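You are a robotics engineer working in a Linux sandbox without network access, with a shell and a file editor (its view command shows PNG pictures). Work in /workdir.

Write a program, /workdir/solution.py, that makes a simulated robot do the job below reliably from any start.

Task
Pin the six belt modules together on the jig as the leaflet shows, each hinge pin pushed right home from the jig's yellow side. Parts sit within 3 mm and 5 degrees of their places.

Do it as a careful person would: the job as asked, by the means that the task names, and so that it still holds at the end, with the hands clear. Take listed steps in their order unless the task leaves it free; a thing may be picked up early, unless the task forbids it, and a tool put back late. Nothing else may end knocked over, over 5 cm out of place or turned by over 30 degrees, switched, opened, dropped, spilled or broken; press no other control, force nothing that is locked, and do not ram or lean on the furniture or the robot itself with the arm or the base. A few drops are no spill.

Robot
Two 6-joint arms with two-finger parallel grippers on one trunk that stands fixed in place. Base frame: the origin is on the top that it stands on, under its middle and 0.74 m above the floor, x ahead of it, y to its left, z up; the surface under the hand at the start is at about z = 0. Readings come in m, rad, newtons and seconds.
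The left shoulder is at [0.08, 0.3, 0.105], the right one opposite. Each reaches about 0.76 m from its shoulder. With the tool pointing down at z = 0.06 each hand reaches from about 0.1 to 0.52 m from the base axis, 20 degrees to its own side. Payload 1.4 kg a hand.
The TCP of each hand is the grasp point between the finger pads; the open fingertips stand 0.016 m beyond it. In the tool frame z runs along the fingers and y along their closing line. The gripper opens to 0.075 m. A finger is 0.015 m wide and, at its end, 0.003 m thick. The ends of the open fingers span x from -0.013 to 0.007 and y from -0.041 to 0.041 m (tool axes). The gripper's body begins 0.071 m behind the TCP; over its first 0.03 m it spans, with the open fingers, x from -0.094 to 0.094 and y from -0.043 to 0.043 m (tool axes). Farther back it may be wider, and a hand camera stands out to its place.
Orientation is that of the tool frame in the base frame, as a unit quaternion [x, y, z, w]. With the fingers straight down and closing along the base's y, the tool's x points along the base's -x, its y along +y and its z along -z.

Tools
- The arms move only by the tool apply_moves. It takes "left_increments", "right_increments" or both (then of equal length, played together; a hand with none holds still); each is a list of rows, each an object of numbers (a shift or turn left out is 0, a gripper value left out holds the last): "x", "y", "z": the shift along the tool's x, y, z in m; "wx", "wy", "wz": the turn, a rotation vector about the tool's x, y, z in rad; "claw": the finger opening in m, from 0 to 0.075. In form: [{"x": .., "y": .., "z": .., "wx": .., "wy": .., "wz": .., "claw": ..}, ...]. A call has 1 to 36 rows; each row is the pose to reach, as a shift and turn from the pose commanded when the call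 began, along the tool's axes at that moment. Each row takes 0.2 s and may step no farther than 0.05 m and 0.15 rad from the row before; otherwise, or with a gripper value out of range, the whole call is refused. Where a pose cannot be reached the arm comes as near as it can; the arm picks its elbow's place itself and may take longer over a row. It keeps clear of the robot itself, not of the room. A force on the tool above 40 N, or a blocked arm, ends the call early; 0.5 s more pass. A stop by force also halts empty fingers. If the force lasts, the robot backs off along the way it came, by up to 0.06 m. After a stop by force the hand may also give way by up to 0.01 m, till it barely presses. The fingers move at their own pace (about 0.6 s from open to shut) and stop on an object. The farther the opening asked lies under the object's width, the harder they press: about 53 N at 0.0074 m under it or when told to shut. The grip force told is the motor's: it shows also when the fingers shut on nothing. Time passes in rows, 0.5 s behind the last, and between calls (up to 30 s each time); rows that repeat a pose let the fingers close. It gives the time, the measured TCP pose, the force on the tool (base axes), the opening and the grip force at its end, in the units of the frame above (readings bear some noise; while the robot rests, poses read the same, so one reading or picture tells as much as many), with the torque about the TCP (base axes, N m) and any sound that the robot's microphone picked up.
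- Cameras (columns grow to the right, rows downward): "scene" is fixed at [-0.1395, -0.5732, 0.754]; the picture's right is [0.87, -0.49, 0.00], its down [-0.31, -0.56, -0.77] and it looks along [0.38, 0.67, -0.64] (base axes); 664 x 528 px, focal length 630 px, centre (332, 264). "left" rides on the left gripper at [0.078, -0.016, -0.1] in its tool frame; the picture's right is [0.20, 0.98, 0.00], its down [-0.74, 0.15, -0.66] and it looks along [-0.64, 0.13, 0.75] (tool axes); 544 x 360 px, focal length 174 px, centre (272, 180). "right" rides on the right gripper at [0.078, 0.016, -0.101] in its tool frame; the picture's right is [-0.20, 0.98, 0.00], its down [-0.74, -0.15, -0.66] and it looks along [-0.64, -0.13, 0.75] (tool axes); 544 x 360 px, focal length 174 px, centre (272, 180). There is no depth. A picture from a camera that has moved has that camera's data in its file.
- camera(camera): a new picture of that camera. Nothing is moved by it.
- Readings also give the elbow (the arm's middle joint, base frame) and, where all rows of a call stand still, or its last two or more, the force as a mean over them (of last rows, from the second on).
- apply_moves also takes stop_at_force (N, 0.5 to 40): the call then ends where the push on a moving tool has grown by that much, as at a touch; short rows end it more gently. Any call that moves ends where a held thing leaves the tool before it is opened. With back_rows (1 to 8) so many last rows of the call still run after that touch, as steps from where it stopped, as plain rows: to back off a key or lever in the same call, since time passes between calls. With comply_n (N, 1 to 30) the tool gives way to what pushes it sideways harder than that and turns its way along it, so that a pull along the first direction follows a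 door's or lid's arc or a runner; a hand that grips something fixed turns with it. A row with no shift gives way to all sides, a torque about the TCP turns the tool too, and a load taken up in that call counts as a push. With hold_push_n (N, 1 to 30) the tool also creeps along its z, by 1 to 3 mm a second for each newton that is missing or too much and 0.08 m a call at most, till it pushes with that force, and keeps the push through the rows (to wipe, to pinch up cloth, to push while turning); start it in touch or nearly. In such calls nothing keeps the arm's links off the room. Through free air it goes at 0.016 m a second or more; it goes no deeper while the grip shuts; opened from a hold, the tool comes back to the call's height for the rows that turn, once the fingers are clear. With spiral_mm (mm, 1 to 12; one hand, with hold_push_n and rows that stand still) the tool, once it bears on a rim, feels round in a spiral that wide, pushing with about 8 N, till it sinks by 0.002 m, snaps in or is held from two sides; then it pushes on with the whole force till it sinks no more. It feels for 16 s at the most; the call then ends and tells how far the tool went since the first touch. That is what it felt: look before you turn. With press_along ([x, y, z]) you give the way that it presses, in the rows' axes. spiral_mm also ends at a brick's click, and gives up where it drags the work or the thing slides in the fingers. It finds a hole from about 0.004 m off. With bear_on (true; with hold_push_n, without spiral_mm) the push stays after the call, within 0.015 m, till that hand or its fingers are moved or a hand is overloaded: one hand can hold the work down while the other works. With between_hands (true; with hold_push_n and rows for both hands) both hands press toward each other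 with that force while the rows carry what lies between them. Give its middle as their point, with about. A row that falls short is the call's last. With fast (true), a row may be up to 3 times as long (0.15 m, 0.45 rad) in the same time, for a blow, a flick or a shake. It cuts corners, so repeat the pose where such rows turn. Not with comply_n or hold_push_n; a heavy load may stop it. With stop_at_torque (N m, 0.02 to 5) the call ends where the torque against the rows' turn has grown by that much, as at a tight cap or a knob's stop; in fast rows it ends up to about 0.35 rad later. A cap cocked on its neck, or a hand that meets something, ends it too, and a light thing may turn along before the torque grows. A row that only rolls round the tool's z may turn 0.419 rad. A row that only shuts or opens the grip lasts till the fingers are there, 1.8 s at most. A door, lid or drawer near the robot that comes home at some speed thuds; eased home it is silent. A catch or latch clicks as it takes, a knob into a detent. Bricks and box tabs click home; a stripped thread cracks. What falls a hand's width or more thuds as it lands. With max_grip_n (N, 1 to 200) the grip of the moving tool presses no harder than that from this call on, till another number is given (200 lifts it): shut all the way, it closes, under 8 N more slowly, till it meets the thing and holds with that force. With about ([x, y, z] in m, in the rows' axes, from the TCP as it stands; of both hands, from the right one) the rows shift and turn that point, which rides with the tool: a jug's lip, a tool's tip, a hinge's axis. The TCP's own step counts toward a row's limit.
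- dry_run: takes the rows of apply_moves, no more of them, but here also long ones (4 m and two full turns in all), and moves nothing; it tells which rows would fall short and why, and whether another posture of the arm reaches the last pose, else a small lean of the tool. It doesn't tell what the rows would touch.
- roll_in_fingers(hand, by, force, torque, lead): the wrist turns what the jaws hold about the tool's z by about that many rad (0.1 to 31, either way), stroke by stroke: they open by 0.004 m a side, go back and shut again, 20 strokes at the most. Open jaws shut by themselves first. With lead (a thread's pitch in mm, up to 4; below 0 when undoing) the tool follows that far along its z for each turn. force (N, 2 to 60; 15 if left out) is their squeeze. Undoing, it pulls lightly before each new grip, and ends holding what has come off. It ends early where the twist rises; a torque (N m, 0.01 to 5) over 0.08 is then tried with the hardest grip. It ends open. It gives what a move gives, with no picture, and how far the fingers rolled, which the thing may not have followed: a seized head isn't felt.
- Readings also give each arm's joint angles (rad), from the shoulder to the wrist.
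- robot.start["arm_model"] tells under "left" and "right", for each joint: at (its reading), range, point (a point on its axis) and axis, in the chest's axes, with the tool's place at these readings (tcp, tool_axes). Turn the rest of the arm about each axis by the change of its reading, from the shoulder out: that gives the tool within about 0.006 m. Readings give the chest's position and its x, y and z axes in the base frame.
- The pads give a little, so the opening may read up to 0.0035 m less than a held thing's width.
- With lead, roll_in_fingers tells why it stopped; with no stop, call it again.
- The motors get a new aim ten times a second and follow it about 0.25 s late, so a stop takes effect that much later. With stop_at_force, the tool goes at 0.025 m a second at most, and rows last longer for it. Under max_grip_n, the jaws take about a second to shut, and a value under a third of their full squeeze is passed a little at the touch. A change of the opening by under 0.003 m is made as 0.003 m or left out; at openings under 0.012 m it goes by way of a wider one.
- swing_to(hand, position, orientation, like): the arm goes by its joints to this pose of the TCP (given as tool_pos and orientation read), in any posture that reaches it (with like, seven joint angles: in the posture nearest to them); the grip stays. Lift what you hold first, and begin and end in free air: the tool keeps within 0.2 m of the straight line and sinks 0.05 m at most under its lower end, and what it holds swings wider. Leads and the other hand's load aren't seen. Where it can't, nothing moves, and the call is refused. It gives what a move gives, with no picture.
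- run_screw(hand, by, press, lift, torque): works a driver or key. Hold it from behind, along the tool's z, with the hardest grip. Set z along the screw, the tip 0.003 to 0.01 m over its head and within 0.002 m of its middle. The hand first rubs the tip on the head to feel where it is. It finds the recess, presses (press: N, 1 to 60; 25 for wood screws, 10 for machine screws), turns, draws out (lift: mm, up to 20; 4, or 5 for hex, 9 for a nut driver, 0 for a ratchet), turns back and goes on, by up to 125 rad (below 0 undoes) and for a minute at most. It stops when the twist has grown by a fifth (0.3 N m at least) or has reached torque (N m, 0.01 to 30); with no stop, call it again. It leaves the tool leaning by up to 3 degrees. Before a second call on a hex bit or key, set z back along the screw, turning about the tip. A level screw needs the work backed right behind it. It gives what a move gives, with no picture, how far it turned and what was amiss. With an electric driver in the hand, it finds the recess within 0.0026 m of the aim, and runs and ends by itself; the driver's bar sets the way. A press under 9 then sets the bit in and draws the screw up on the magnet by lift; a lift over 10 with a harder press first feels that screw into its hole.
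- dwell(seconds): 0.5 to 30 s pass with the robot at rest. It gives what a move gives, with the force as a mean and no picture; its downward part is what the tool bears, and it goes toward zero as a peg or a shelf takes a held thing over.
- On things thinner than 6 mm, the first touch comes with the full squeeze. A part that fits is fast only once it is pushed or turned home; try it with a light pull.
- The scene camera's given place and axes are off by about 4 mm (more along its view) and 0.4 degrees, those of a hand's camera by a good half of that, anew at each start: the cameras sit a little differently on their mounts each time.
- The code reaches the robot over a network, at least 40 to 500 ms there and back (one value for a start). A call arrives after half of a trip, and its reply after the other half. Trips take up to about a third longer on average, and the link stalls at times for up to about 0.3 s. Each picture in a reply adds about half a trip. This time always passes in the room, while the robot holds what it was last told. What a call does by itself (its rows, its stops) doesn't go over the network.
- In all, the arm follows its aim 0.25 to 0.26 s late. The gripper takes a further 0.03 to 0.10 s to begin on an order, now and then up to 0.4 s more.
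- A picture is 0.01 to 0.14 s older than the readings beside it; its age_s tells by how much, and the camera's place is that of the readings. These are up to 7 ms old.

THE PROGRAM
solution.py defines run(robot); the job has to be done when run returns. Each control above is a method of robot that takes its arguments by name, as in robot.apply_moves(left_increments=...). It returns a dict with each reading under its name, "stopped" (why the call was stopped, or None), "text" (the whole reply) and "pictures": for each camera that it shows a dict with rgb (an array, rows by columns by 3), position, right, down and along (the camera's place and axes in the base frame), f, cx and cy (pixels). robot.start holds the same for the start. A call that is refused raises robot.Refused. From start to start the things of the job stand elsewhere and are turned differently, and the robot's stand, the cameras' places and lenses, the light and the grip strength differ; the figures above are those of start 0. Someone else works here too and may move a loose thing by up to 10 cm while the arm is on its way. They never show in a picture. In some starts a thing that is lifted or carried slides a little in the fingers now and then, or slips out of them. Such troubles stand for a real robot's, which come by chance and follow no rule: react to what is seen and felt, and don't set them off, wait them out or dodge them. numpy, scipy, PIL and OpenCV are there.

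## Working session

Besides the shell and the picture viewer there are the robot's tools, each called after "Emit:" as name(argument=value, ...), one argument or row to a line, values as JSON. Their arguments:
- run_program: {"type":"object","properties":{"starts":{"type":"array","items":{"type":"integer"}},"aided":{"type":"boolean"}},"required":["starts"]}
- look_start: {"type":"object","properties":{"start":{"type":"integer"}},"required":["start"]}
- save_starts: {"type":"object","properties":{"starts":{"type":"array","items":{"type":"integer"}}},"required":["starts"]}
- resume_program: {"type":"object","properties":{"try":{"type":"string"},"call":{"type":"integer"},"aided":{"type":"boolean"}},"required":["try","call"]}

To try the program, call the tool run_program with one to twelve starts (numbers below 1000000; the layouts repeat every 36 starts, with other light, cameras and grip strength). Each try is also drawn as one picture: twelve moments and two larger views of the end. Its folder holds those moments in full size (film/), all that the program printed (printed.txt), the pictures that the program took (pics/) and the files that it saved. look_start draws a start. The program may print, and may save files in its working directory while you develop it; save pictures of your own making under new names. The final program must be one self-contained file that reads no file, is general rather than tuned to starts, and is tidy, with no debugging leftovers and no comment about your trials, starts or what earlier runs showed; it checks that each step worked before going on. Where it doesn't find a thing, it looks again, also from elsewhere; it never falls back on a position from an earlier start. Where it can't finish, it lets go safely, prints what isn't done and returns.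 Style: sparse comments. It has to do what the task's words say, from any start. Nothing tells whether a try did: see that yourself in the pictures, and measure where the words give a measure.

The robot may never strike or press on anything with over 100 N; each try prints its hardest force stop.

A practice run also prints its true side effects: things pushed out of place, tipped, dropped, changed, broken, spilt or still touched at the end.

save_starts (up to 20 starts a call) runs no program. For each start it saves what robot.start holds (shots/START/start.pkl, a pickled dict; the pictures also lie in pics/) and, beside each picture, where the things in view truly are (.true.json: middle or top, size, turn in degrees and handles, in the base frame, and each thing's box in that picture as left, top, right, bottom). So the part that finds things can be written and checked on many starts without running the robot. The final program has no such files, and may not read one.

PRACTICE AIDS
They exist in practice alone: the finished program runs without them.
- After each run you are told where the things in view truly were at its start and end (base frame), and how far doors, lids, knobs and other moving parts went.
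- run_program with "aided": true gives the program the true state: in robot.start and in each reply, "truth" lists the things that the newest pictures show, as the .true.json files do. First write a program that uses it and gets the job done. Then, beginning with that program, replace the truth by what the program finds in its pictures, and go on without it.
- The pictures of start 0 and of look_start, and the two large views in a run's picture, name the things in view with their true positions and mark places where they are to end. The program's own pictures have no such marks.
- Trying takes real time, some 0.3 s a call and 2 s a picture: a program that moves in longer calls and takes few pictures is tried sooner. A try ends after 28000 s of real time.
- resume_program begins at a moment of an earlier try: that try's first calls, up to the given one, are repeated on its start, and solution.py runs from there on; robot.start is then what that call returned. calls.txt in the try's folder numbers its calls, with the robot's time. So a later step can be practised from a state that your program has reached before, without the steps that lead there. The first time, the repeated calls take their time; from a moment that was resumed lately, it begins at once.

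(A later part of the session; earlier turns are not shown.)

```bash
cd /workdir && cat src/i_job.py
```

```text
# ---------------------------------------------------------------- the job

HOME = 1.5 * MM


def squared(T, axis):
    """A part's pose in the hand after the pads have centred it and pressed one of its axes into line."""
    turn = np.cross(T[:3, axis], Y * np.sign(T[1, axis]))
    return pose(T[:3, 3] * [1, 0, 1], rot(turn) @ T[:3, :3])


class Job:
    def __init__(self, robot):
        self.scene = Scene(robot)
        self.planner = Planner(self.scene)
        self.arms, self.jig, self.rack = self.scene.arms, self.scene.jig, self.scene.rack
        self.unsure = set()     # parts whose pose between the pads is not to be trusted

    def travel(self, arm, T, claw=None):
        self.scene.make_way(arm)
        arm.travel(T, claw)

    # -- looking

    def look(self, arm, *needed):
        """Takes a picture and fits the load, the fixtures in view and the bodies that have to be seen."""
        scene = self.scene
        view = scene.view(arm)
        if arm.load:
            self.check_load(arm, view)
        for body in dict.fromkeys((self.jig, self.rack, *needed)):
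            if (body in needed or scene.shown(view, body) > .3) and not scene.fit(view, body) and body in needed:
                arm.play.doubt(2 * PLAY)
                if not scene.fit(view, body, .45, 1000):
                    body.present = body in (self.jig, self.rack)
                    raise Trouble("something is not where it was")
        return view

    def check_load(self, arm, view):
        """Follows a part that has slid between the pads."""
        scene, load = self.scene, arm.load
        if arm.width < MM:
            raise Trouble("a part slipped out of the fingers")
        least = .35 if load.kind == ORANGE else .5
        marks = np.array([HEAD_MIDDLE * X, PIN_NECK * X]) if load.kind == ORANGE else load.shape.corners
        saved, before = scene.save(), view.project(carry(load.pose, marks))
        across = abs(load.value[1, :3])
        load.doubt(np.r_[4 * MM * (1 - across), .15 * across])
        found = scene.fit(view, load, least, 800)
        slid = norm(view.project(carry(load.pose, marks)) - before).mean()
        log('   load', found, round(slid, 2))
        if found and slid < 2.2:
            scene.restore(saved)
            if load.kind != ORANGE:
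                scene.fit(view, load, least, 0)
        elif load not in self.unsure and (load.kind == ORANGE or not found):
            self.unsure.add(load)
            raise Trouble("a part is not in the fingers as it was")

    def aim(self, arm, target, body, tolerance, turn=.012, point=np.zeros(3)):
        """Brings a point of the tool to where it is at a pose that depends on what is seen."""
        for _ in range(6):
            arm.slide(target(), settle=True)
            view = self.look(arm, body)
            miss = gap(arm.pose @ pose(point), target() @ pose(point))
            log('   miss', miss * 1e3)
            if (abs(miss[:3]) < tolerance).all() and norm(miss[3:]) < turn:
                break
        return view

    def observe(self, place, earlier=()):
        """A hand's picture of a place from close by, from another side than the earlier eyes."""
        tools, prices = pose(place) @ OUTLOOKS[0], OUTLOOKS[1]
        for eye in earlier:
            prices = prices + 3 * ramp(norm(carry(tools, MOUNT[:3, 3]) - eye), .14, .04)
        _, arm, k = self.planner.single([(tools, OPEN)], prices)
        if arm is None:
            raise Trouble("no hand can look there")
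        self.travel(arm, tools[k], None if arm.load else OPEN)
        return self.look(arm)

    # -- taking and leaving

    def take(self, plan):
        part, arm, handling = plan.part, plan.arm, HANDLING[plan.part.kind]
        anchor, is_pin = part.parent or part, part.kind == ORANGE

        def tool():
            return part.pose @ plan.turn @ plan.grip

        def check(view):
            if is_pin and (self.scene.matches(view, part) or 1) < .5:
                part.present = False
                raise Trouble("a pin is not where it was")

        if not part.parent:
            part.doubt(spread(2 * MM, 0, 0, .02))
        self.travel(arm, hover(tool()), handling.wide)
        check(self.look(arm, anchor))
        if is_pin:
            check(self.aim(arm, lambda: drawn(tool(), 18 * MM), anchor, 1.5 * MM, .02))
        else:
            self.aim(arm, lambda: raised(tool(), ABOVE), anchor, 3 * MM, .04)
        arm.slide(tool(), speed=.03 if is_pin else .06)
        short = norm(arm.trim(tool(), .8 * MM if is_pin else 1.5 * MM, 3))
        if short > 5 * MM:
            part.present = False
            raise Trouble("the fingers met something beside a part")
        if is_pin:
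            check(self.look(arm, anchor))
        log('   at part', gap(arm.pose, tool()) * 1e3)
        self.close_on(part, arm, plan)
        arm.slide(raised(arm.pose, ABOVE), hover(arm.pose))
        self.look(arm)

    def close_on(self, part, arm, plan):
        before, axis = arm.pose, abs(plan.grip[:2, 1]).argmax()
        width, sigma = 55.2 * MM, np.r_[1.5 * MM - 1.1 * MM * np.eye(3)[axis], .006 + .024 * np.eye(3)[axis]]
        if part.kind == ORANGE:
            width = 12 * MM if carry(plan.grip, FINGERTIP)[0] < PIN_NECK else 5.4 * MM
            sigma = [.8 * MM, .2 * MM, .8 * MM, 0, .01, .004]
        arm.grip(0.0)
        log('   width', arm.width)
        if not width - 3.8 * MM < arm.width < width:
            part.present = False
            raise Trouble("the fingers did not close on the part")
        self.unsure.discard(part)
        if part.kind == ORANGE and not part.parent and head_of(part.pose)[2] > 7.5 * MM:
            self.unsure.add(part)
        part.put(squared(inv(nudged(before, gap(before, arm.pose) / 2)) @ part.pose @ plan.turn, axis), sigma, arm)

    def release(self, arm, part, T, sigma, parent=None):
        here = arm.pose
        part.put(T, sigma, parent)
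        self.unsure.discard(part)
        arm.grip(min(arm.width + 14 * MM, 68 * MM))
        arm.slide(raised(here, ABOVE), hover(here))

    def set_down(self, arm, part, rest):
        self.travel(arm, hover(rest @ inv(part.value)))
        self.look(arm)
        tool = raised(rest @ inv(part.value), -MM)
        tips = np.vstack([(FINGER_RIM + 6 * MM * Y) * [1, side, 1] for side in (1, -1)])
        tool = raised(tool, max(.5 * MM - carry(tool, tips)[:, 2].min(), 0))
        arm.slide(raised(tool, ABOVE), tool, speed=.04)
        arm.trim(tool, [1, 1, MM], 2)
        self.release(arm, part, rest, [3 * MM, 5 * MM, .1 * MM, .001, .002, .08])

    def bring(self, parts, giving):
        """Takes one of the parts in hand; gives the plan, or None if the part went to the table for another grip."""
        plan = self.planner.carry_plan(parts, giving, self.unsure)
        if plan.part.parent is not plan.arm:
            self.take(plan)
            if plan.rest is None and plan.part in self.unsure:
                return None
        if plan.rest is None:
            return plan
        self.set_down(plan.arm, plan.part, plan.rest)

    # -- modules

    def place_module(self, number, failures):
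        loose = [m for m in self.scene.modules if m.kind == BELT[number] and m.present and m.parent is not self.jig]
        if not loose:
            raise Trouble("no module of this kind is to be seen")
        goals = self.jig.pose @ seat(number) @ FLIPS
        plan = self.bring(loose, lambda grips: self.planner.at_rest(loose[0], goals, grips))
        if plan:
            self.seat_module(plan.arm, plan.part, number, FLIPS[plan.variant])

    def seat_module(self, arm, module, number, flip):
        def target(height, aside=0.0):
            return self.jig.pose @ pose([aside, 0, height]) @ seat(number) @ flip @ inv(module.value)

        self.travel(arm, hover(target(0)))
        self.look(arm, self.jig)
        for aside in np.array([0, 0, .8, -.8]) * MM:
            self.aim(arm, lambda: target(ABOVE, aside), self.jig, np.array([.45, .7, 1.2]) * MM)
            for height, allowed in ((10 * MM, 3 * MM), (-1.5 * MM, 2.5 * MM)):
                arm.slide(target(height, aside), speed=.02)
                short = -arm.trim(target(height, aside), [1, 1, allowed], 2)[2]
                log('   seat', height, gap(arm.pose, target(height)) * 1e3)
                if short > allowed:
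                    break
            else:
                self.release(arm, module, seat(number), SEATED, self.jig)
                return self.check_seat(self.look(arm, self.jig), module, number)
            arm.slide(target(ABOVE, aside))
            module.doubt(spread(MM, MM, .015, .015))
            self.look(arm, self.jig)
        self.unsure.add(module)
        raise Trouble("a module does not go down on its peg")

    def check_seat(self, view, module, number):
        saved = self.scene.save()
        module.doubt(spread(2 * MM, 3 * MM, .08, .05))
        found = self.scene.fit(view, module, .5, 600)
        off = gap(seat(number), module.value)
        log('   seated', found, off * 1e3)
        if not found or norm(off[:3]) > 4 * MM or norm(off[3:]) > .11:
            module.put(module.pose, spread(MM, MM, .03, .03))
            module.present = found
            raise Trouble("a module does not sit on its peg")
        self.scene.restore(saved)

    # -- pins

    def pin_hinge(self, number, failures):
        scene, planner = self.scene, self.planner
        pin = scene.on_jig(scene.pins, HINGES[number])
        if pin is None:
            loose = [p for p in scene.pins if p.present and p.parent is not self.jig]
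            if not loose:
                raise Trouble("no pin is to be seen")
            prices = np.array([3 * ramp(out, 22 * MM, 38 * MM) ** 2 + planner.pushing(number, out)[0] / 2 for out in LET_GO])
            plan = self.bring(loose, lambda grips: planner.feeding(number, grips, prices))
            if not plan:
                return
            pin, (depth, roll) = plan.part, divmod(plan.variant, len(ROLLS[0]))
            self.feed_pin(plan.arm, pin, number, ROLLS[0][roll], LET_GO[depth])
        self.push_pin(pin, number, failures)

    def feed_pin(self, arm, pin, number, roll, depth):
        scene = self.scene

        def target(out, aside=np.zeros(3)):
            return pose(aside) @ scene.hinge(number, out) @ roll @ inv(pin.value)

        self.travel(arm, raised(target(ENTRY + 5 * MM), ABOVE))
        self.look(arm, self.jig)
        for aside in np.array([(0, 0, 0), (0, 0, 0), (0, 0, 1.8), (0, 0, -1.8)]) * MM:
            self.aim(arm, lambda: target(ENTRY + 5 * MM, aside), self.jig, np.array([1.5, .7, .7]) * MM, .015, carry(pin.value, PIN_HALF * X))
            with contextlib.suppress(Trouble):
                for out in np.linspace(ENTRY + MM, depth, round((ENTRY - depth) / (4 * MM)) + 1):
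                    arm.inch(target(out, aside))
                    log('   fed', round(out * 1e3), gap(pin.pose @ pose(PIN_HALF * X), scene.hinge(number, out) @ pose(PIN_HALF * X))[:3] * 1e3)
                    if scene.out(pin, number) > out + 4 * MM:
                        break
                self.look(arm, self.jig)
            log('   fed to', scene.out(pin, number) * 1e3)
            if arm.width > MM and scene.out(pin, number) < 42 * MM:
                here = arm.pose
                scene.hang(pin, number, scene.out(pin, number))
                self.unsure.discard(pin)
                arm.grip(max(arm.width + 8 * MM, 14 * MM))
                arm.slide(drawn(here, 14 * MM), raised(drawn(here, 14 * MM), 20 * MM))
                return self.check_pin(self.look(arm, self.jig), pin, number)
            arm.slide(pose((scene.out(pin, number) - ENTRY - 6 * MM) * self.jig.pose[:3, 0]) @ arm.pose, speed=.03)
            if pin in self.unsure:
                break
        self.unsure.add(pin)
        raise Trouble("a pin does not find its hole")

    def check_pin(self, view, pin, number):
        """Measures how far a pin stands out of its hinge."""
        scene = self.scene
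        pin.doubt([3 * MM, 0, 0, 0, 0, 0])
        scene.fit(view, pin, .3, 400)
        match = scene.matches(view, pin)
        log('   pin out', scene.out(pin, number) * 1e3, match, (head_of(pin.pose) - head_of(scene.hinge(number, scene.out(pin, number)))) * 1e3)
        if match is not None and match < .5:
            pin.present = False
            raise Trouble("a pin is not in its hinge")

    def push_pin(self, pin, number, failures):
        scene = self.scene
        cost, arm, k = self.planner.pushing(number, scene.out(pin, number), [pin])
        if arm is None:
            raise NoWay("no hand can get behind a pin")
        log('PUSH', number, arm.hand, round(cost, 2), 'lean', k // 44 * 10 - 30, 'roll', k // 4 % 11 * 15 - 75, 'yaw', k % 4 * 90)
        start = max(scene.out(pin, number), MM) + 5 * MM

        def tool(out):
            stray = head_of(pin.pose) - head_of(scene.hinge(number, scene.out(pin, number)))
            return pose(stray * min(out / (start - 5 * MM), 1) ** 2) @ scene.hinge(number, out) @ PUSHERS[0][k]

        self.travel(arm, raised(tool(start), ABOVE), 0.0)
        self.look(arm, self.jig)
        self.aim(arm, lambda: tool(start), self.jig, 1.2 * MM, .03)
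        for out in np.linspace(start, 0, int(start / (4 * MM)) + 2)[1:]:
            arm.inch(tool(out))
        log('   pushed', gap(arm.pose, tool(0)) * 1e3)
        arm.press(arm.pose, min(8 + 5 * failures, 25) * self.jig.pose[:3, 0])
        out = max(gap(arm.pose, tool(0))[:3] @ self.jig.pose[:3, 0], 0)
        scene.hang(pin, number, out)
        back = tool(out + 5 * MM)
        arm.slide(back, raised(back, ABOVE), raised(back, 2 * ABOVE))
        arm.grip(45 * MM)
        self.check_pin(self.look(arm, self.jig), pin, number)
        if scene.out(pin, number) > HOME:
            raise Trouble("a pin does not go home")

    # -- the whole

    def todo(self):
        """The open steps, in the leaflet's order; pins only once all modules are on."""
        scene = self.scene
        steps = [(f"module {n + 1} is not on the jig", self.place_module, n)
                 for n, y in enumerate(PEGS) if not scene.on_jig(scene.modules, y)]
        unfinished = bool(steps)
        for n in np.argsort([norm(carry(self.jig.pose, y * Y) - BASES).min() for y in HINGES]):
            pin = scene.on_jig(scene.pins, HINGES[n])
            if unfinished or pin is None or scene.out(pin, n) > HOME:
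                steps.append((f"pin {n + 1} is not home", None if unfinished else self.pin_hinge, n))
        return steps

    def inspect(self):
        """Looks over every module on the jig and every pin in it."""
        scene = self.scene
        for numbers in ((0, 1), (2, 3), (4, 5)):
            view = self.observe(carry(self.jig.pose, seat(numbers[0])[:3, 3] - [.01, HINGES[1] / 2, 0]))
            for n in numbers:
                if module := scene.on_jig(scene.modules, PEGS[n]):
                    self.check_seat(view, module, n)
                if n < len(HINGES) and (pin := scene.on_jig(scene.pins, HINGES[n])):
                    self.check_pin(view, pin, n)

    def back_off(self, arm):
        """Takes a hand out of the work."""
        for _ in range(3):
            if arm.pose[2, 3] > .085:
                return
            with contextlib.suppress(Trouble):
                if not arm.load and arm.width > MM:
                    arm.grip(min(arm.width + 9 * MM, OPEN))
                arm.slide(drawn(arm.pose, 10 * MM), raised(drawn(arm.pose, 10 * MM), .09 - arm.pose[2, 3]))

    def recover(self):
        for arm in self.arms:
            if (part := arm.load) and arm.width < MM:
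                self.unsure.discard(part)
                part.put(part.pose, np.zeros(6))
                part.present = False
            self.back_off(arm)
        self.search()

    def examine(self, place):
        views = [self.observe(place)]
        if any(not pin.present for pin in self.scene.pins):
            views += [self.observe(place, [views[0].camera.place]), self.scene.view()]
        self.scene.survey(views)

    def search(self):
        """Looks for whatever has gone astray: first where it last was, then all around."""
        scene = self.scene
        for part in scene.lost:
            if part.kind in HANDLING and part.place.any() and not part.present:
                with contextlib.suppress(Trouble):
                    self.examine(part.place * [1, 1, .3])
        for headings, reach in (((1.25, .5, -.25, -1.), 0.0), ((-.8, -1.4), 0.0), ((1.6, .9, .1, -.6, -1.4), .3)):
            if scene.lost:
                views = scene.look_around(headings, reach)
                for _, eye, ray in scene.stray_heads(views)[:2]:
                    if any(not pin.present for pin in scene.pins) and self.rack.present:
                        scene.now()
                        with contextlib.suppress(Trouble):
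                            self.examine(eye + ray * (.02 - eye[2]) / ray[2])
                scene.now()

    def start(self):
        for arm in self.arms:
            arm.go([arm.q - [0, .15, 0, 0, 0, 0], lookout(arm.q[0])])
        self.search()
        if not (self.jig.present and self.rack.present):
            raise Trouble("the jig or the pin rack is not to be seen")

    def work(self):
        self.start()
        attempts, failures = collections.Counter(), collections.Counter()
        while True:
            steps = [step for step in self.todo() if step[1] and attempts[step[0]] < 10]
            name, step, number = steps[0] if steps else ("inspection", None, None)
            checkpoint(self, name)
            attempts[name] += 1
            self.planner.unrest = .4 * failures[name]
            try:
                if step:
                    step(number, failures[name])
                elif attempts[name] > 3:
                    break
                else:
                    self.inspect()
                    if not any(step[1] and attempts[step[0]] < 10 for step in self.todo()):
                        break
            except Trouble as why:
                log('TROUBLE', name, why)
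                failures[name] += 1
                attempts[name] += 4 * isinstance(why, NoWay)
                with contextlib.suppress(Trouble):
                    self.recover()

    def finish(self):
        """Lays down whatever is still held, takes the hands away and tells what is left undone."""
        for arm in self.arms:
            with contextlib.suppress(Trouble):
                self.back_off(arm)
                if arm.load:
                    self.set_down(arm, arm.load, self.planner.resting_place(arm.load))
            with contextlib.suppress(Trouble):
                arm.park()
        left = [name for name, _, _ in self.todo()]
        print("Not done: " + "; ".join(left) if left else "The belt is pinned.")
```

```bash
cd /workdir && cat src/f_motion.py
```

```text
# ---------------------------------------------------------------- the arms

def chain(a, b, radius, count):
    return np.c_[np.linspace(a, b, count), np.full(count, radius)] * MM


def skin(shape, spacing):
    """Points on the edges of a shape's solids."""
    points = np.vstack([np.linspace(a, b, int(norm(b - a) / spacing) + 2)
                        for solid in shape for a, b, _, _ in Solid(solid.corners / MM, OTHER).edges])
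    return points[np.unique((points / (.4 * spacing)).round(), axis=0, return_index=True)[1]]


# Balls (x, y, z, radius) that fill each link, in its own frame; the gripper's are in the tool's.
LINKS = [np.vstack([chain((0, 0, 20), (0, 0, 62), 39, 3), chain((20, -14, 105), (20, 14, 105), 38, 2)]),
         chain((0, 0, 40), (0, 0, 240), 34, 8),
         np.vstack([chain((0, 0, 0), (-50, 0, 40), 50, 3), chain((-60, 0, 75), (-60, 0, 215), 33, 6)]),
         np.vstack([chain((0, -10, 0), (0, 10, 0), 36, 2), chain((-25, 0, 40), (-55, 0, 74), 35, 2)]),
         chain((0, 0, 0), (0, 0, 50), 35, 3),
         np.vstack([chain((x, -38, -76), (x, 38, -76), 19, 5) for x in (-78, -55, -30, -7)]
                   + [chain((-10, 0, -115), (60, -16, -120), 12, 5), chain((87, -16, -111), (87, -16, -111), 23, 1)])]
LINK_BALLS = sum(map(len, LINKS[:3]))
POST_BALLS, TURRET_BALLS = len(LINKS[0]) + len(LINKS[1]), len(LINKS[0])
TRUNK = np.vstack([chain((0, 0, 10), (0, 0, 20), 58, 2), chain((0, 0, 60), (-8, 0, 90), 40, 2),
                   chain((-14, 0, 110), (-155, 0, 560), 28, 14)])
FINGER_SKIN = skin(SHAPES["finger+"].blocks, 5 * MM)
LOAD_SKIN = {kind: skin(SHAPES[kind].blocks, 12 * MM) for kind in (WHITE, BLUE, ORANGE)}
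MOUNT = pose([.078, -.016, -.101], Rotation.from_matrix(
    [[.2035, -.7386, -.6427], [.9791, .1535, .1337], [0, -.6564, .7544]]).as_matrix())

OPEN = 0.075
BRISK = 0.19                                                    # m / s
STIFFNESS = np.array([80, 80, 80, 10, 10, 10])                  # N m / rad
FRICTION = np.array([.003, .0055, .005, .004, .003, .004])       # rad by which a moving joint trails
BIAS = np.array([.02, .02, .02, .04, .04, .04])                 # how far the joints truly stand from their readings
PLAY = np.array([.003, .004, .004, .006, .006, .006])           # the part of that which changes with posture
SHIVER = [np.array([.6, 1, -1, 1, .8, .8]) * a * (-1) ** k for k, a in enumerate(np.linspace(.023, .005, 11))]


class Trouble(Exception):
    """A step did not work out."""


class NoWay(Trouble):
    """No hand can take a step at all."""


class Arm:
    def __init__(self, world, robot, hand):
        self.world, self.robot, self.hand, self.side = world, robot, hand, SIDE[hand]
        self.bias, self.play = Unknown(world, np.zeros(6), BIAS), Unknown(world, np.zeros(6), PLAY)
        mount = np.diag([1, self.side, 1, 1]) @ MOUNT @ np.diag([self.side, 1, 1, 1])
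        self.camera = Body(world, None, mount, spread(2 * MM, 2 * MM, .003, .003), self)
        self.fingers = [Body(world, kind, pose(), np.zeros(6), self) for kind in ("finger+", "finger-")]
        self.gripper = self.fingers + [Body(world, "palm", pose(), np.zeros(6), self)]
        self.links = [balls * [1, self.side, 1, 1] for balls in LINKS]
        self.read, self.cached = np.zeros(6), (None, None)
        self.note(robot.start)
        self.command = tool_pose(hand, self.read)
        world.arms.append(self)

    def note(self, reply):
        read = np.delete(np.array(reply[self.hand + "_joint angles"], float), 2)
        miss = reply[self.hand + "_tool_pos"] - tool_pose(self.hand, read)[:3, 3]
        J = jacobian(self.hand, read)[:3]
        self.latest = read + J.T @ np.linalg.solve(J @ J.T + .002 * np.eye(3), miss), reply[self.hand + "_width"]
        self.assume(*self.latest)

    def assume(self, read, width):
        kept = np.exp(-norm(read - self.read))
        self.play.value = kept * self.play.value
        self.play.fade(kept, PLAY)
        self.read, self.width = read, width
        for finger, side in zip(self.fingers, (1, -1)):
            finger.value = pose(side * width / 2 * Y)

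    @property
    def q(self):
        return self.read + self.bias.value + self.play.value

    @property
    def pose(self):
        key = self.q.tobytes()
        if key != self.cached[0]:
            self.cached = key, tool_pose(self.hand, self.q)
        return self.cached[1]

    @property
    def load(self):
        return next((b for b in self.world.bodies if b.parent is self and b not in self.gripper), None)

    def sway(self):
        H = np.zeros((6, len(self.world.cov)))
        H[:, self.bias.slot] = H[:, self.play.slot] = twist_at(self.pose[:3, 3]) @ jacobian(self.hand, self.q)
        return H

    def balls(self, q):
        frames = link_frames(self.hand, q)
        places = np.concatenate([carry(frames[..., k, :, :], balls[:, :3]) for k, balls in enumerate(self.links)], -2)
        radii = np.broadcast_to(np.vstack(self.links)[:, 3:], places.shape[:-1] + (1,))
        return np.concatenate([places, radii], -1)

    # -- room to move

    def room(self, qs, width, load=None, ignore=(), floor=0.0, alone=False):
        """Per posture, three clearances: of the bulky parts, of the fingers and the load (kind, pose), and from the robot."""
        balls, tools = self.balls(qs), tool_pose(self.hand, qs)
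        moving, own = balls[:, TURRET_BALLS:], balls[:, :POST_BALLS]
        fine = [(FINGER_SKIN + width / 2 * Y) * [1, side, 1] for side in (1, -1)]
        if load:
            fine.append(carry(load[1], LOAD_SKIN[load[0]]))
        fine = carry(tools, np.vstack(fine))
        things = [(b.shape, b.pose) for b in self.world.bodies if not isinstance(b.parent, Arm) and b not in ignore]
        bulky = (np.minimum(nearness(things, moving[..., :3], .08), self.world.inward(moving)) - moving[..., 3]).min(1)
        slim = np.minimum(nearness(things, fine, .03), fine[..., 2] - floor).min(1)
        other = next(arm for arm in self.world.arms if arm is not self)
        fixed = np.vstack([TRUNK, other.balls(other.parked if alone else other.q)])[None]
        tips = np.concatenate([fine[:, ::5], np.full(fine[:, ::5].shape[:2] + (1,), .002)], -1)
        berth = [apart(a, b) for a, b in ((moving, fixed), (balls[:, LINK_BALLS + 2:], own), (tips, fixed), (tips, own))]
        return np.array([bulky, slim, np.min(berth, 0)])

    def indoors(self, q):
        balls = self.balls(q)
        return (self.world.inward(balls) - balls[:, 3]).min() > .015

    @property
    def parked(self):
        """Turned as far away from the other arm as the room allows."""
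        return next(filter(self.indoors, PARKINGS), PARKINGS[-1])

    def park(self):
        if norm(self.q - self.parked) > .25:
            self.go(self.route(self.parked, self.width), BRISK)

    def route(self, goal, width, beyond=()):
        """Joint waypoints to the goal that keep clear of everything known; the robot has to accept the postures beyond, too."""
        start, load = self.q, self.load and (self.load.kind, self.load.value)
        wanted = np.minimum([.012, .018, .035], self.room(np.array([start, goal]), width, load, floor=.03).min(1) - MM)

        def clear(a, b):
            qs = np.linspace(a, b, int(abs(b - a).max() / .035) + 2)
            return all((self.room(part, width, load, floor=.03).T >= wanted).all() for part in (qs[::5], qs))

        rng, refusals = np.random.default_rng(0), 0
        for size in np.r_[0, np.linspace(.05, 1, 300)]:
            vias = [start + (goal - start) * share + size * np.array([.5, .6, .5, .4, .2, .6]) * rng.normal(size=6) - [0, .6 * size, 0, 0, 0, 0]
                    for share in np.sort(rng.random(rng.integers(1, 3) * (size > 0)))]
            path = [start, *(np.clip(via, LOW + [.1, .1, .45, .1, .3, .1], HIGH - .1) for via in vias), goal]
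            if all(map(clear, path, path[1:])):
                rows = [q for a, b in zip(path, path[1:]) for q in np.linspace(a, b, 9)[1:]]
                accepted = self.accepted(np.array(rows + list(beyond)), width)
                if accepted == len(rows) + len(beyond):
                    return path[1:]
                refusals += 1 + 2 * (accepted == len(rows) - 1)
                if accepted >= len(rows) or refusals > 5:
                    break
        raise Trouble(f"the {self.hand} arm finds no free way")

    def accepted(self, qs, claw):
        """How many of these postures the robot would go through; it keeps further from itself than it has to."""
        if self.room(qs, claw)[2].min() > .06:
            return len(qs)
        try:
            text = self.robot.dry_run(**self.rows(self.nominal(qs), claw))["text"]
        except self.robot.Refused:
            return 0
        short = re.search(r"fall short: rows? (\d+)", text)
        return int(short[1]) - 1 if short else len(qs)

    # -- moving

    def nominal(self, qs):
        """The tool's poses as the robot reads them at these true joint postures."""
        return tool_pose(self.hand, np.clip(np.array(qs) - (self.q - self.read), LOW, HIGH))

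    def rows(self, poses, claw):
        rows, last = [], np.zeros(3)
        for T in inv(self.command) @ poses:
            turn = rotvec(T[:3, :3])
            last = min(turn, turn - 2 * np.pi * unit(turn), key=lambda vector: norm(vector - last))
            rows.append(dict(zip(("x", "y", "z", "wx", "wy", "wz"), map(float, np.r_[T[:3, 3], last]))))
        if claw is not None:
            rows[0]["claw"] = float(np.clip(claw, 0, OPEN))
        return {self.hand + "_increments": rows}

    def send(self, qs, claw=None):
        """Plays true joint postures, one a row."""
        poses = self.nominal(qs)
        while len(poses):
            turns = np.array([norm(gap(self.command, T)[3:]) for T in poses[1:36]])
            count = 1 + np.cumprod(turns < 2.6).sum()
            try:
                reply = self.robot.apply_moves(**self.rows(poses[:count], claw))
            except self.robot.Refused as why:
                raise Trouble(f"a move was refused: {why}") from why
            for arm in self.world.arms:
                arm.note(reply)
            self.command, poses = poses[count - 1], poses[count:]
            if reply["stopped"] or any("out of reach" in key for key in reply):
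                self.command = tool_pose(self.hand, self.read)
                raise Trouble(f"the {self.hand} arm was stopped: {reply['stopped'] or 'out of reach'}")

    def paced(self, path, speed):
        """Rows along joint waypoints that begin at the commanded posture and ease in and out."""
        rows, start = [], self.aimed
        for a, b in zip([start, *path], path):
            poses = tool_pose(self.hand, np.linspace(a, b, 9))
            steps = np.array([gap(A, B) for A, B in zip(poses, poses[1:])])
            count = int(8 * max(norm(steps[:, :3]).max() / (.2 * speed), norm(steps[:, 3:]).max() / .1)) + 1
            if count > 3:
                shares = np.cumsum(np.r_[.3, .6, np.ones(count - 1), .6, .3])
            else:
                shares = np.arange(1., count + 1)
            rows += [a + (b - a) * share / shares[-1] for share in shares]
        return rows

    def go(self, path, speed=.15, claw=None, settle=False):
        """Follows joint waypoints. To settle is to shake off the joints' friction at the end."""
        rows = self.paced(path, speed)
        moves = np.diff([self.q, *rows], axis=0)
        rows = list(rows + FRICTION * np.tanh(moves / .002))
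        rows += [path[-1] + shiver for shiver in SHIVER] + [path[-1]] if settle else rows[-1:]
        self.send(rows, claw)
        if settle:
            self.command = nudged(self.command, .35 * gap(self.command, tool_pose(self.hand, self.read)))

    @property
    def aimed(self):
        return joints_for(self.hand, self.command) + self.q - self.read

    def inch(self, T):
        """A short move in which each joint's command leads it by what friction was seen to take."""
        start, goal = self.aimed, self.posture(T)
        way = np.sign(goal - self.q)
        end = np.where(abs(goal - self.q) < .001, start, goal + way * np.clip((start - self.q) * way, .9 * FRICTION, 4 * FRICTION))
        self.send([end, end])

    def trim(self, T, tolerance, tries=4):
        """Corrects until the tool is near enough, and gives the miss that is left."""
        for _ in range(tries):
            if (abs(gap(self.pose, T)[:3]) > tolerance).any():
                self.inch(T)
        return gap(self.pose, T)[:3]

    def grip(self, opening):
        self.send([self.q if opening else self.aimed] * 4, opening)

    def press(self, T, force):
        """Leans on something at this pose: the joints are sent as far beyond it as the force will bend them."""
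        q = self.posture(T)
        bend = jacobian(self.hand, q)[:3].T @ force / STIFFNESS
        rise = np.linspace(0, 1, int(norm(force) / 1.5) + 3)[1:]
        self.send([q + share * bend for share in (*rise, 1, *rise[::-1], 0)])
        self.play.doubt(PLAY)

    def posture(self, T):
        q = joints_for(self.hand, T)
        if slack(q - (self.q - self.read)) < 0:
            raise Trouble(f"the {self.hand} arm cannot reach that far")
        return q

    def travel(self, T, claw=None, settle=False):
        self.go(self.route(self.posture(T), max(self.width, claw or 0)), claw=claw, settle=settle)

    def slide(self, *poses, speed=.06, claw=None, settle=False):
        """Goes to poses near at hand on straight lines."""
        rows = []
        for A, B in zip((self.pose,) + poses, poses):
            count = int(norm(gap(A, B)[:3]) / .03) + 1
            rows += [self.posture(nudged(A, gap(A, B) * (k + 1) / count)) for k in range(count)]
        self.go(rows, speed, claw, settle)


def nearness(things, points, far, table=True):
    """Distance of points from the table and from things (shape, pose), exact up to far."""
    distance = points[..., 2].copy() if table else np.full(points.shape[:-1], far)
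    for shape, T in things:
        local = carry(inv(T), points)
        near = ((local > shape.corners.min(0) - far) & (local < shape.corners.max(0) + far)).all(-1)
        if near.any():
            distance[near] = np.min([distance[near]] + [block.outside(local[near]) for block in shape.blocks], 0)
    return distance


def apart(a, b):
    """The least gap between two sets of balls, per posture."""
    square = dot(a[..., :3], a[..., :3])[..., None] + dot(b[..., :3], b[..., :3])[:, None] - 2 * a[..., :3] @ b[..., :3].swapaxes(1, 2)
    return (np.sqrt(np.maximum(square, 0)) - a[..., 3:] - b[:, None, :, 3]).min((1, 2))
```

```bash
cd /workdir && cat src/g_scene.py
```

```text
# ---------------------------------------------------------------- finding things

def level(x, y, z, yaw=0.0):
    return pose([x, y, z], rot(yaw * Z))


def lookout(heading, reach=0.0):
    return np.array([heading, -.35 + reach, 1.87 - 1.6 * reach, 1.42 + .2 * reach, np.pi / 2, 0])


def seat(number):
    return pose([0, PEGS[number], BELT_HEIGHT])


def head_of(T):
    return carry(T, HEAD_MIDDLE * X)


LYING = spread(20 * MM, .1 * MM, .001, .15)
CRADLED = np.array([1.2 * MM, .7 * MM, .3 * MM, 0, .004, .012])
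SEATED = np.array([.4 * MM, .4 * MM, .1 * MM, .003, .003, .012])
HINGED = np.array([2 * MM, .5 * MM, .5 * MM, 0, 0, 0])
PIN_SLOPE = .068                    # of a pin that lies on the table
ENTRY = PIN_HALF - PIN_NECK         # how far a pin is from home when its tip meets the belt
PARKINGS = [lookout(heading, .35) for heading in np.linspace(-1.5, 0, 11)]


class Scene(World):
    def __init__(self, robot):
        super().__init__()
        self.robot, self.samples = robot, {}
        for hand in SIDE:
            Arm(self, robot, hand)
        shot = robot.start["pictures"]["scene"]
        axes = Rotation.from_matrix(np.stack([shot["right"], shot["down"], shot["along"]], 1)).as_matrix()
        self.camera = Body(self, None, pose(shot["position"], axes), spread(4 * MM, 6 * MM, .006, .006))
        self.jig, self.rack, self.leaflet = map(self.missing, ("jig", "rack", "leaflet"))
        self.modules = [self.missing(colour) for colour in BELT]
        self.pins = [self.missing(ORANGE) for _ in HINGES]

    def missing(self, kind):
        body = Body(self, kind, pose(), np.zeros(6))
        body.present = False
        return body

    def view(self, arm=None):
        name = arm.hand if arm else "scene"
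        picture = self.robot.camera(camera=name)["pictures"][name]
        samples = self.samples.setdefault(name, [])
        samples += [picture["rgb"]][:len(samples) < 4]
        return View(self, arm.camera if arm else self.camera, picture, table_colour(samples))

    def now(self):
        for arm in self.arms:
            arm.assume(*arm.latest)

    def family(self, body):
        return [body] + [b for b in self.bodies if b.parent is body]

    def on_jig(self, parts, y):
        return next((p for p in parts if p.present and p.parent is self.jig and abs(p.value[1, 3] - y) < .015), None)

    def hinge(self, number, out=0.0):
        """The pose of a pin in a hinge, so far short of home."""
        module = self.on_jig(self.modules, PEGS[number])
        mouth = carry(module.value if module else seat(number), [-BELT_HALF_WIDTH, HINGES[0] - PEGS[0], 0])
        return self.jig.pose @ pose(mouth - (PIN_NECK + out) * X)

    def out(self, pin, number):
        return -carry(inv(self.hinge(number)), pin.place)[0]

    def hang(self, pin, number, out):
        """Puts a pin into a hinge; the further it stands out, the more it sags and sways about the mouth."""
        play, mouth = MM / max(ENTRY - 6 * MM - out, 8 * MM), (PIN_NECK + out) * X
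        sag = pose(mouth) @ turned(-play * Y) @ pose(-mouth)
        pin.put(inv(self.jig.pose) @ self.hinge(number, out) @ sag, HINGED, self.jig)
        pin.rock(mouth, [0, .7 * play, play])

    def make_way(self, arm):
        for other in self.arms:
            if other is not arm:
                other.park()

    def inward(self, points):
        """How far points are inside the space over the bench, which has the jig at its middle."""
        x, y = self.jig.place[:2] if self.jig.present else (0, 0)
        half = .72 * self.jig.present
        return np.min([max(x + .42, .56) - points[..., 0], max(y + half, .47) - points[..., 1], points[..., 1] - min(y - half, -.47)], 0)

    def fit(self, view, body, least=.62, tries=250):
        """Updates the belief from a picture if the body shows in it about where expected."""
        saved = self.save()
        score = Fit(view, self.family(body)).run(tries)
        if score < least:
            self.restore(saved)
        return score >= least

    def best(self, body, guesses, sigma, least=.5, tries=250):
        """Fits the body from several guesses (view, pose) and keeps the best outcome."""
        saved, winner = self.save(), None
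        for view, T in guesses:
            view.recall()
            body.put(T, sigma)
            score = Fit(view, self.family(body)).run(tries) * (.85 + .15 * ramp(self.shown(view, body), .1, .7))
            if score > least:
                least, winner = score, (view, self.save())
            self.restore(saved)
        if winner:
            winner[0].recall()
            self.restore(winner[1])
        return winner and winner[0]

    def confirm(self, body, views, first):
        for view in sorted(views, key=lambda view: -self.shown(view, body)):
            if view is not first and self.shown(view, body) > .4:
                self.fit(view, body, tries=800)

    def shown(self, view, body):
        """The share of a body that a picture should show."""
        view.recall()
        seen = carry(inv(view.camera.pose) @ body.pose, body.shape.points[::10])
        uv = view.pixels(seen)
        return np.mean((seen[:, 2] > .02) & view.inside(uv) & view.at(view.beyond_gripper([body]), uv))

    def blobs(self, views, colour, height, least):
        for view in views:
            view.recall()
            for place, area, table in view.blobs(colour, height, least):
                if table > (.5 if colour == WHITE else .2) and not (self.leaflet.present and self.behind_leaflet(view, place)):
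                    yield view, place, area

    def behind_leaflet(self, view, place):
        sight = place - view.camera.place
        return cast([self.leaflet], view.camera.place, unit(sight)[None])[0][0] < norm(sight)

    def nearest_blobs(self, views, colour, height, least):
        """The nearest patch of each picture, those seen largest first."""
        blobs = [max(found, key=lambda blob: -norm(blob[1] - view.camera.place))
                 for view in views for found in [list(self.blobs([view], colour, height, least))] if found]
        return sorted(blobs, key=lambda blob: norm(blob[1] - blob[0].camera.place) / blob[0].focal ** .5)

    def find_jig(self, views):
        guesses = [(view, level(place[0] + 22 * MM, place[1] + y, 0))
                   for view, place, _ in self.nearest_blobs(views, YELLOW, 12 * MM, 1200 * MM ** 2)[:4] for y in HINGES]
        first = self.best(self.jig, guesses, [12 * MM, 15 * MM, 0, 0, 0, .04], .7, 800)
        if first:
            self.confirm(self.jig, views, first)

    def find_rack(self, views):
        for pin, cradle in zip(self.pins, CRADLES):
            pin.put(pose(cradle), CRADLED, self.rack)
        guesses = [(view, pose(place - cradle - HEAD_MIDDLE * X))
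                   for view, place, _ in self.nearest_blobs(views, ORANGE, CRADLES[0, 2], 60 * MM ** 2)[:4] for cradle in CRADLES]
        first = self.best(self.rack, guesses, [6 * MM, 6 * MM, 0, 0, 0, .04], .7, 600)
        if first:
            self.confirm(self.rack, views, first)
        for pin in self.pins:
            pin.present = self.rack.present

    def find_leaflet(self, views):
        """By its foot: paper above, table in front and beyond the ends."""
        along = np.linspace(-.2, .2, 21)
        paper = [(.41 * z, y, z) for y in along for z in (.006, .014)]
        table = [(x, y, 0) for y in along for x in (-.007, -.02)]
        ends = [[(x, side * y, 0) for y in (.22, .235) for x in (-.005, .003)] for side in (1, -1)]
        sides = [[(.41 * z, side * y, z) for y in (.19, .203) for z in (.01, .03)] for side in (1, -1)]
        parts = [(paper, WHITE, 3), (table, TABLE, 3)] + [(p, TABLE, 1) for p in ends] + [(p, WHITE, 1) for p in sides]
        centre, size = np.array([.42, self.jig.place[1], 0]), np.array([.2, .35, .6])
        for blur, cells in ((3, (41, 29, 17)), (1, (11, 21, 11))):
            grid = centre + size * np.stack(np.meshgrid(*(np.linspace(-1, 1, n) for n in cells)), -1).reshape(-1, 3)
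            poses = np.tile(pose(), (len(grid), 1, 1))
            poses[:, :2, 3], poses[:, :3, :3] = grid[:, :2], Rotation.from_rotvec(grid[:, 2:] * Z).as_matrix()
            sums = np.zeros((len(parts), 2, len(grid)))
            for view in views:
                view.recall()
                free, eye = view.beyond_gripper(), inv(view.camera.pose)
                for total, (points, colour, _) in zip(sums, parts):
                    seen = carry(np.float32(eye @ poses), np.float32(points))
                    uv = view.pixels(seen)
                    weight = (seen[..., 2] > .05) * view.inside(uv) * view.at(free, uv) / np.maximum(norm(seen), .3) ** 2
                    total += (weight * view.at(view.soft(blur), uv, colour)).mean(1), weight.mean(1)
            score = np.average(np.log((sums[:, 0] + .4) / (sums[:, 1] + 1)), 0, [part[2] for part in parts])
            centre, size = grid[score.argmax()], 2.5 * size / np.array(cells) * [1, 2, 1]
        if np.exp(score.max()) > .6:
            self.leaflet.put(level(*centre[:2], 0, centre[2]), np.zeros(6))

    def elbow_room(self, places, but=None):
        """How far places are from the nearest known thing."""
        things = [(b.shape, b.pose) for b in self.bodies if b is not but and not isinstance(b.parent, Arm)]
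        return nearness(things, places, .1, table=False)

    def spare(self, place, but=None):
        return self.elbow_room(np.array([[*place[:2], 12 * MM]]), but)[0] > 8 * MM

    def find_module(self, module, views, near=None):
        """Looks for a module of this colour that isn't accounted for, the nearest first."""
        module.present = False
        blobs = [blob for blob in self.blobs(views, module.kind, 14 * MM, 450 * MM ** 2) if blob[2] < 9000 * MM ** 2]
        blobs.sort(key=lambda blob: norm(blob[1] - (blob[0].camera.place if near is None else near)) / blob[0].focal)
        for view, place, _ in blobs:
            if self.spare(place) and (near is None or norm(place - near) < .15):
                guesses = [(view, level(*place[:2], MODULE_HALF_HEIGHT, yaw)) for yaw in np.arange(6) * np.pi / 6]
                if self.best(module, guesses, LYING * [.4, .4, 1, 1, 1, 1], .63) and self.spare(module.place, module):
                    return True
                module.present = False
        return False

    def stray_heads(self, views):
        """Orange patches that no known pin accounts for, as (view, eye, direction), the closest looks first."""
        heads, sights = [head_of(pin.pose) for pin in self.pins if pin.present], []
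        for view, place, _ in self.blobs(views, ORANGE, HEAD_RADIUS, 40 * MM ** 2):
            eye = view.camera.place
            if all(norm(np.cross(head - eye, unit(place - eye))) > 9 * MM for head in heads):
                sights.append((norm(place - eye) / view.focal, view, eye, unit(place - eye)))
        return [sight[1:] for sight in sorted(sights, key=lambda sight: sight[0])]

    def toppled(self, head, yaw):
        """A pin's pose once its shaft has sunk onto whatever is there; None if it has no room."""
        poses = np.array([pose(head, rot(yaw * Z) @ rot(pitch * Y)) for pitch in np.arange(-.6, 1, .02)]) @ pose(-HEAD_MIDDLE * X)
        things = [(b.shape, b.pose) for b in self.bodies if not isinstance(b.parent, Arm)]
        free = nearness(things, carry(poses, np.outer(np.linspace(-15, 30, 10) * MM, X)), .01).min(1) > 1.7 * MM
        return poses[np.flatnonzero(free)[-1]] if free.any() else None

    def heads(self, views):
        """Places of stray heads that two pictures agree on, each with those pictures."""
        found = []
        for (first, eye, ray), (second, other_eye, other_ray) in itertools.combinations(self.stray_heads(views)[:8], 2):
            across = np.cross(ray, other_ray)
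            if first is not second and norm(across) > .25:
                near, _, miss = np.linalg.solve(np.c_[ray, -other_ray, unit(across)], other_eye - eye)
                head = eye + near * ray + miss / 2 * unit(across)
                if abs(miss) < 6 * MM and -.004 < head[2] < .09 and all(norm(head - place) > 8 * MM for place, _ in found):
                    found.append((head, (second, first)))
        return found

    def lairs(self, pin, head):
        """Puts a pin in turn in each way that it could lie with its head here, and tells how likely that way is."""
        for n in range(len(HINGES)):
            out, *aside = carry(inv(self.hinge(n)), head) - HEAD_MIDDLE * X
            if self.on_jig(self.modules, PEGS[n]) and -ENTRY < out < 5 * MM and norm(aside) < 5 * MM - out / 5:
                self.hang(pin, n, -out)
                yield .2
        for cradle in CRADLES:
            if norm(head_of(self.rack.pose @ pose(cradle)) - head) < 8 * MM:
                pin.put(pose(cradle), CRADLED, self.rack)
                yield .08
        for yaw in degrees(0, 350, 10):
            if head[2] < 11 * MM:
                T = pose([*head[:2], HEAD_RADIUS], rot(yaw * Z) @ rot(PIN_SLOPE * Y)) @ pose(-HEAD_MIDDLE * X)
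                pin.put(T, [2 * MM, 3.5 * MM, .2 * MM, 0, .003, .08])
                yield .04
            if head[2] > 8 * MM and (T := self.toppled(head, yaw)) is not None:
                pin.put(T, [2 * MM, 3.5 * MM, 4 * MM, 0, .1, .08])
                yield 0

    def find_pin(self, pin, views):
        pin.present = False
        for head, pair in self.heads(views):
            saved, least, winner = self.save(), .5, None
            for favour in self.lairs(pin, head):
                scores = []
                for view in pair:
                    view.recall()
                    scores.append(Fit(view, [pin]).run(150))
                if np.mean(scores) + favour > least:
                    least, winner = np.mean(scores) + favour, self.save()
                self.restore(saved)
            log('   pin?', head * 1e3, round(least, 2))
            if winner:
                self.restore(winner)
                log('   found pin', pin.place * 1e3, pin.pose[:3, 0] * 100, pin.parent and pin.parent.kind)
                return

    def matches(self, view, body):
        """How well the picture bears out a part's colour where it should show; None if too little of it should."""
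        v, u = np.nonzero(cv2.erode(view.outline(body), np.ones((3, 3))) & view.beyond_gripper([body]))
        bodies = self.bodies
        _, colour, owner = cast(bodies, view.camera.place, view.rays(np.c_[u, v]))
        own = (owner == bodies.index(body)) & (colour == body.kind)
        return view.maps[body.kind][v[own], u[own]].mean() if own.sum() > 20 else None

    @property
    def lost(self):
        return [body for body in (self.jig, self.rack, *self.modules, *self.pins) if not body.present]

    def survey(self, views):
        for body, find in ((self.jig, self.find_jig), (self.rack, self.find_rack), (self.leaflet, self.find_leaflet)):
            if self.jig.present != (body is self.jig) and not body.present:
                find(views)
        for parts, find in ((self.modules, self.find_module), (self.pins, self.find_pin)):
            for part in parts:
                if not part.present and self.rack.present:
                    find(part, views)
        self.now()

    def look_around(self, headings, reach):
        views = []
        for arm in self.arms:
            for q in filter(arm.indoors, (lookout(heading, reach) for heading in headings)):
                with contextlib.suppress(Trouble):
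                    self.make_way(arm)
                    arm.go(arm.route(q, OPEN), BRISK, None if arm.load else OPEN)
                    views.append(self.view(arm))
                    Fit(views[-1], arm.fingers).run()
        self.make_way(None)
        views.append(self.view())
        self.survey(views)
        return views
```

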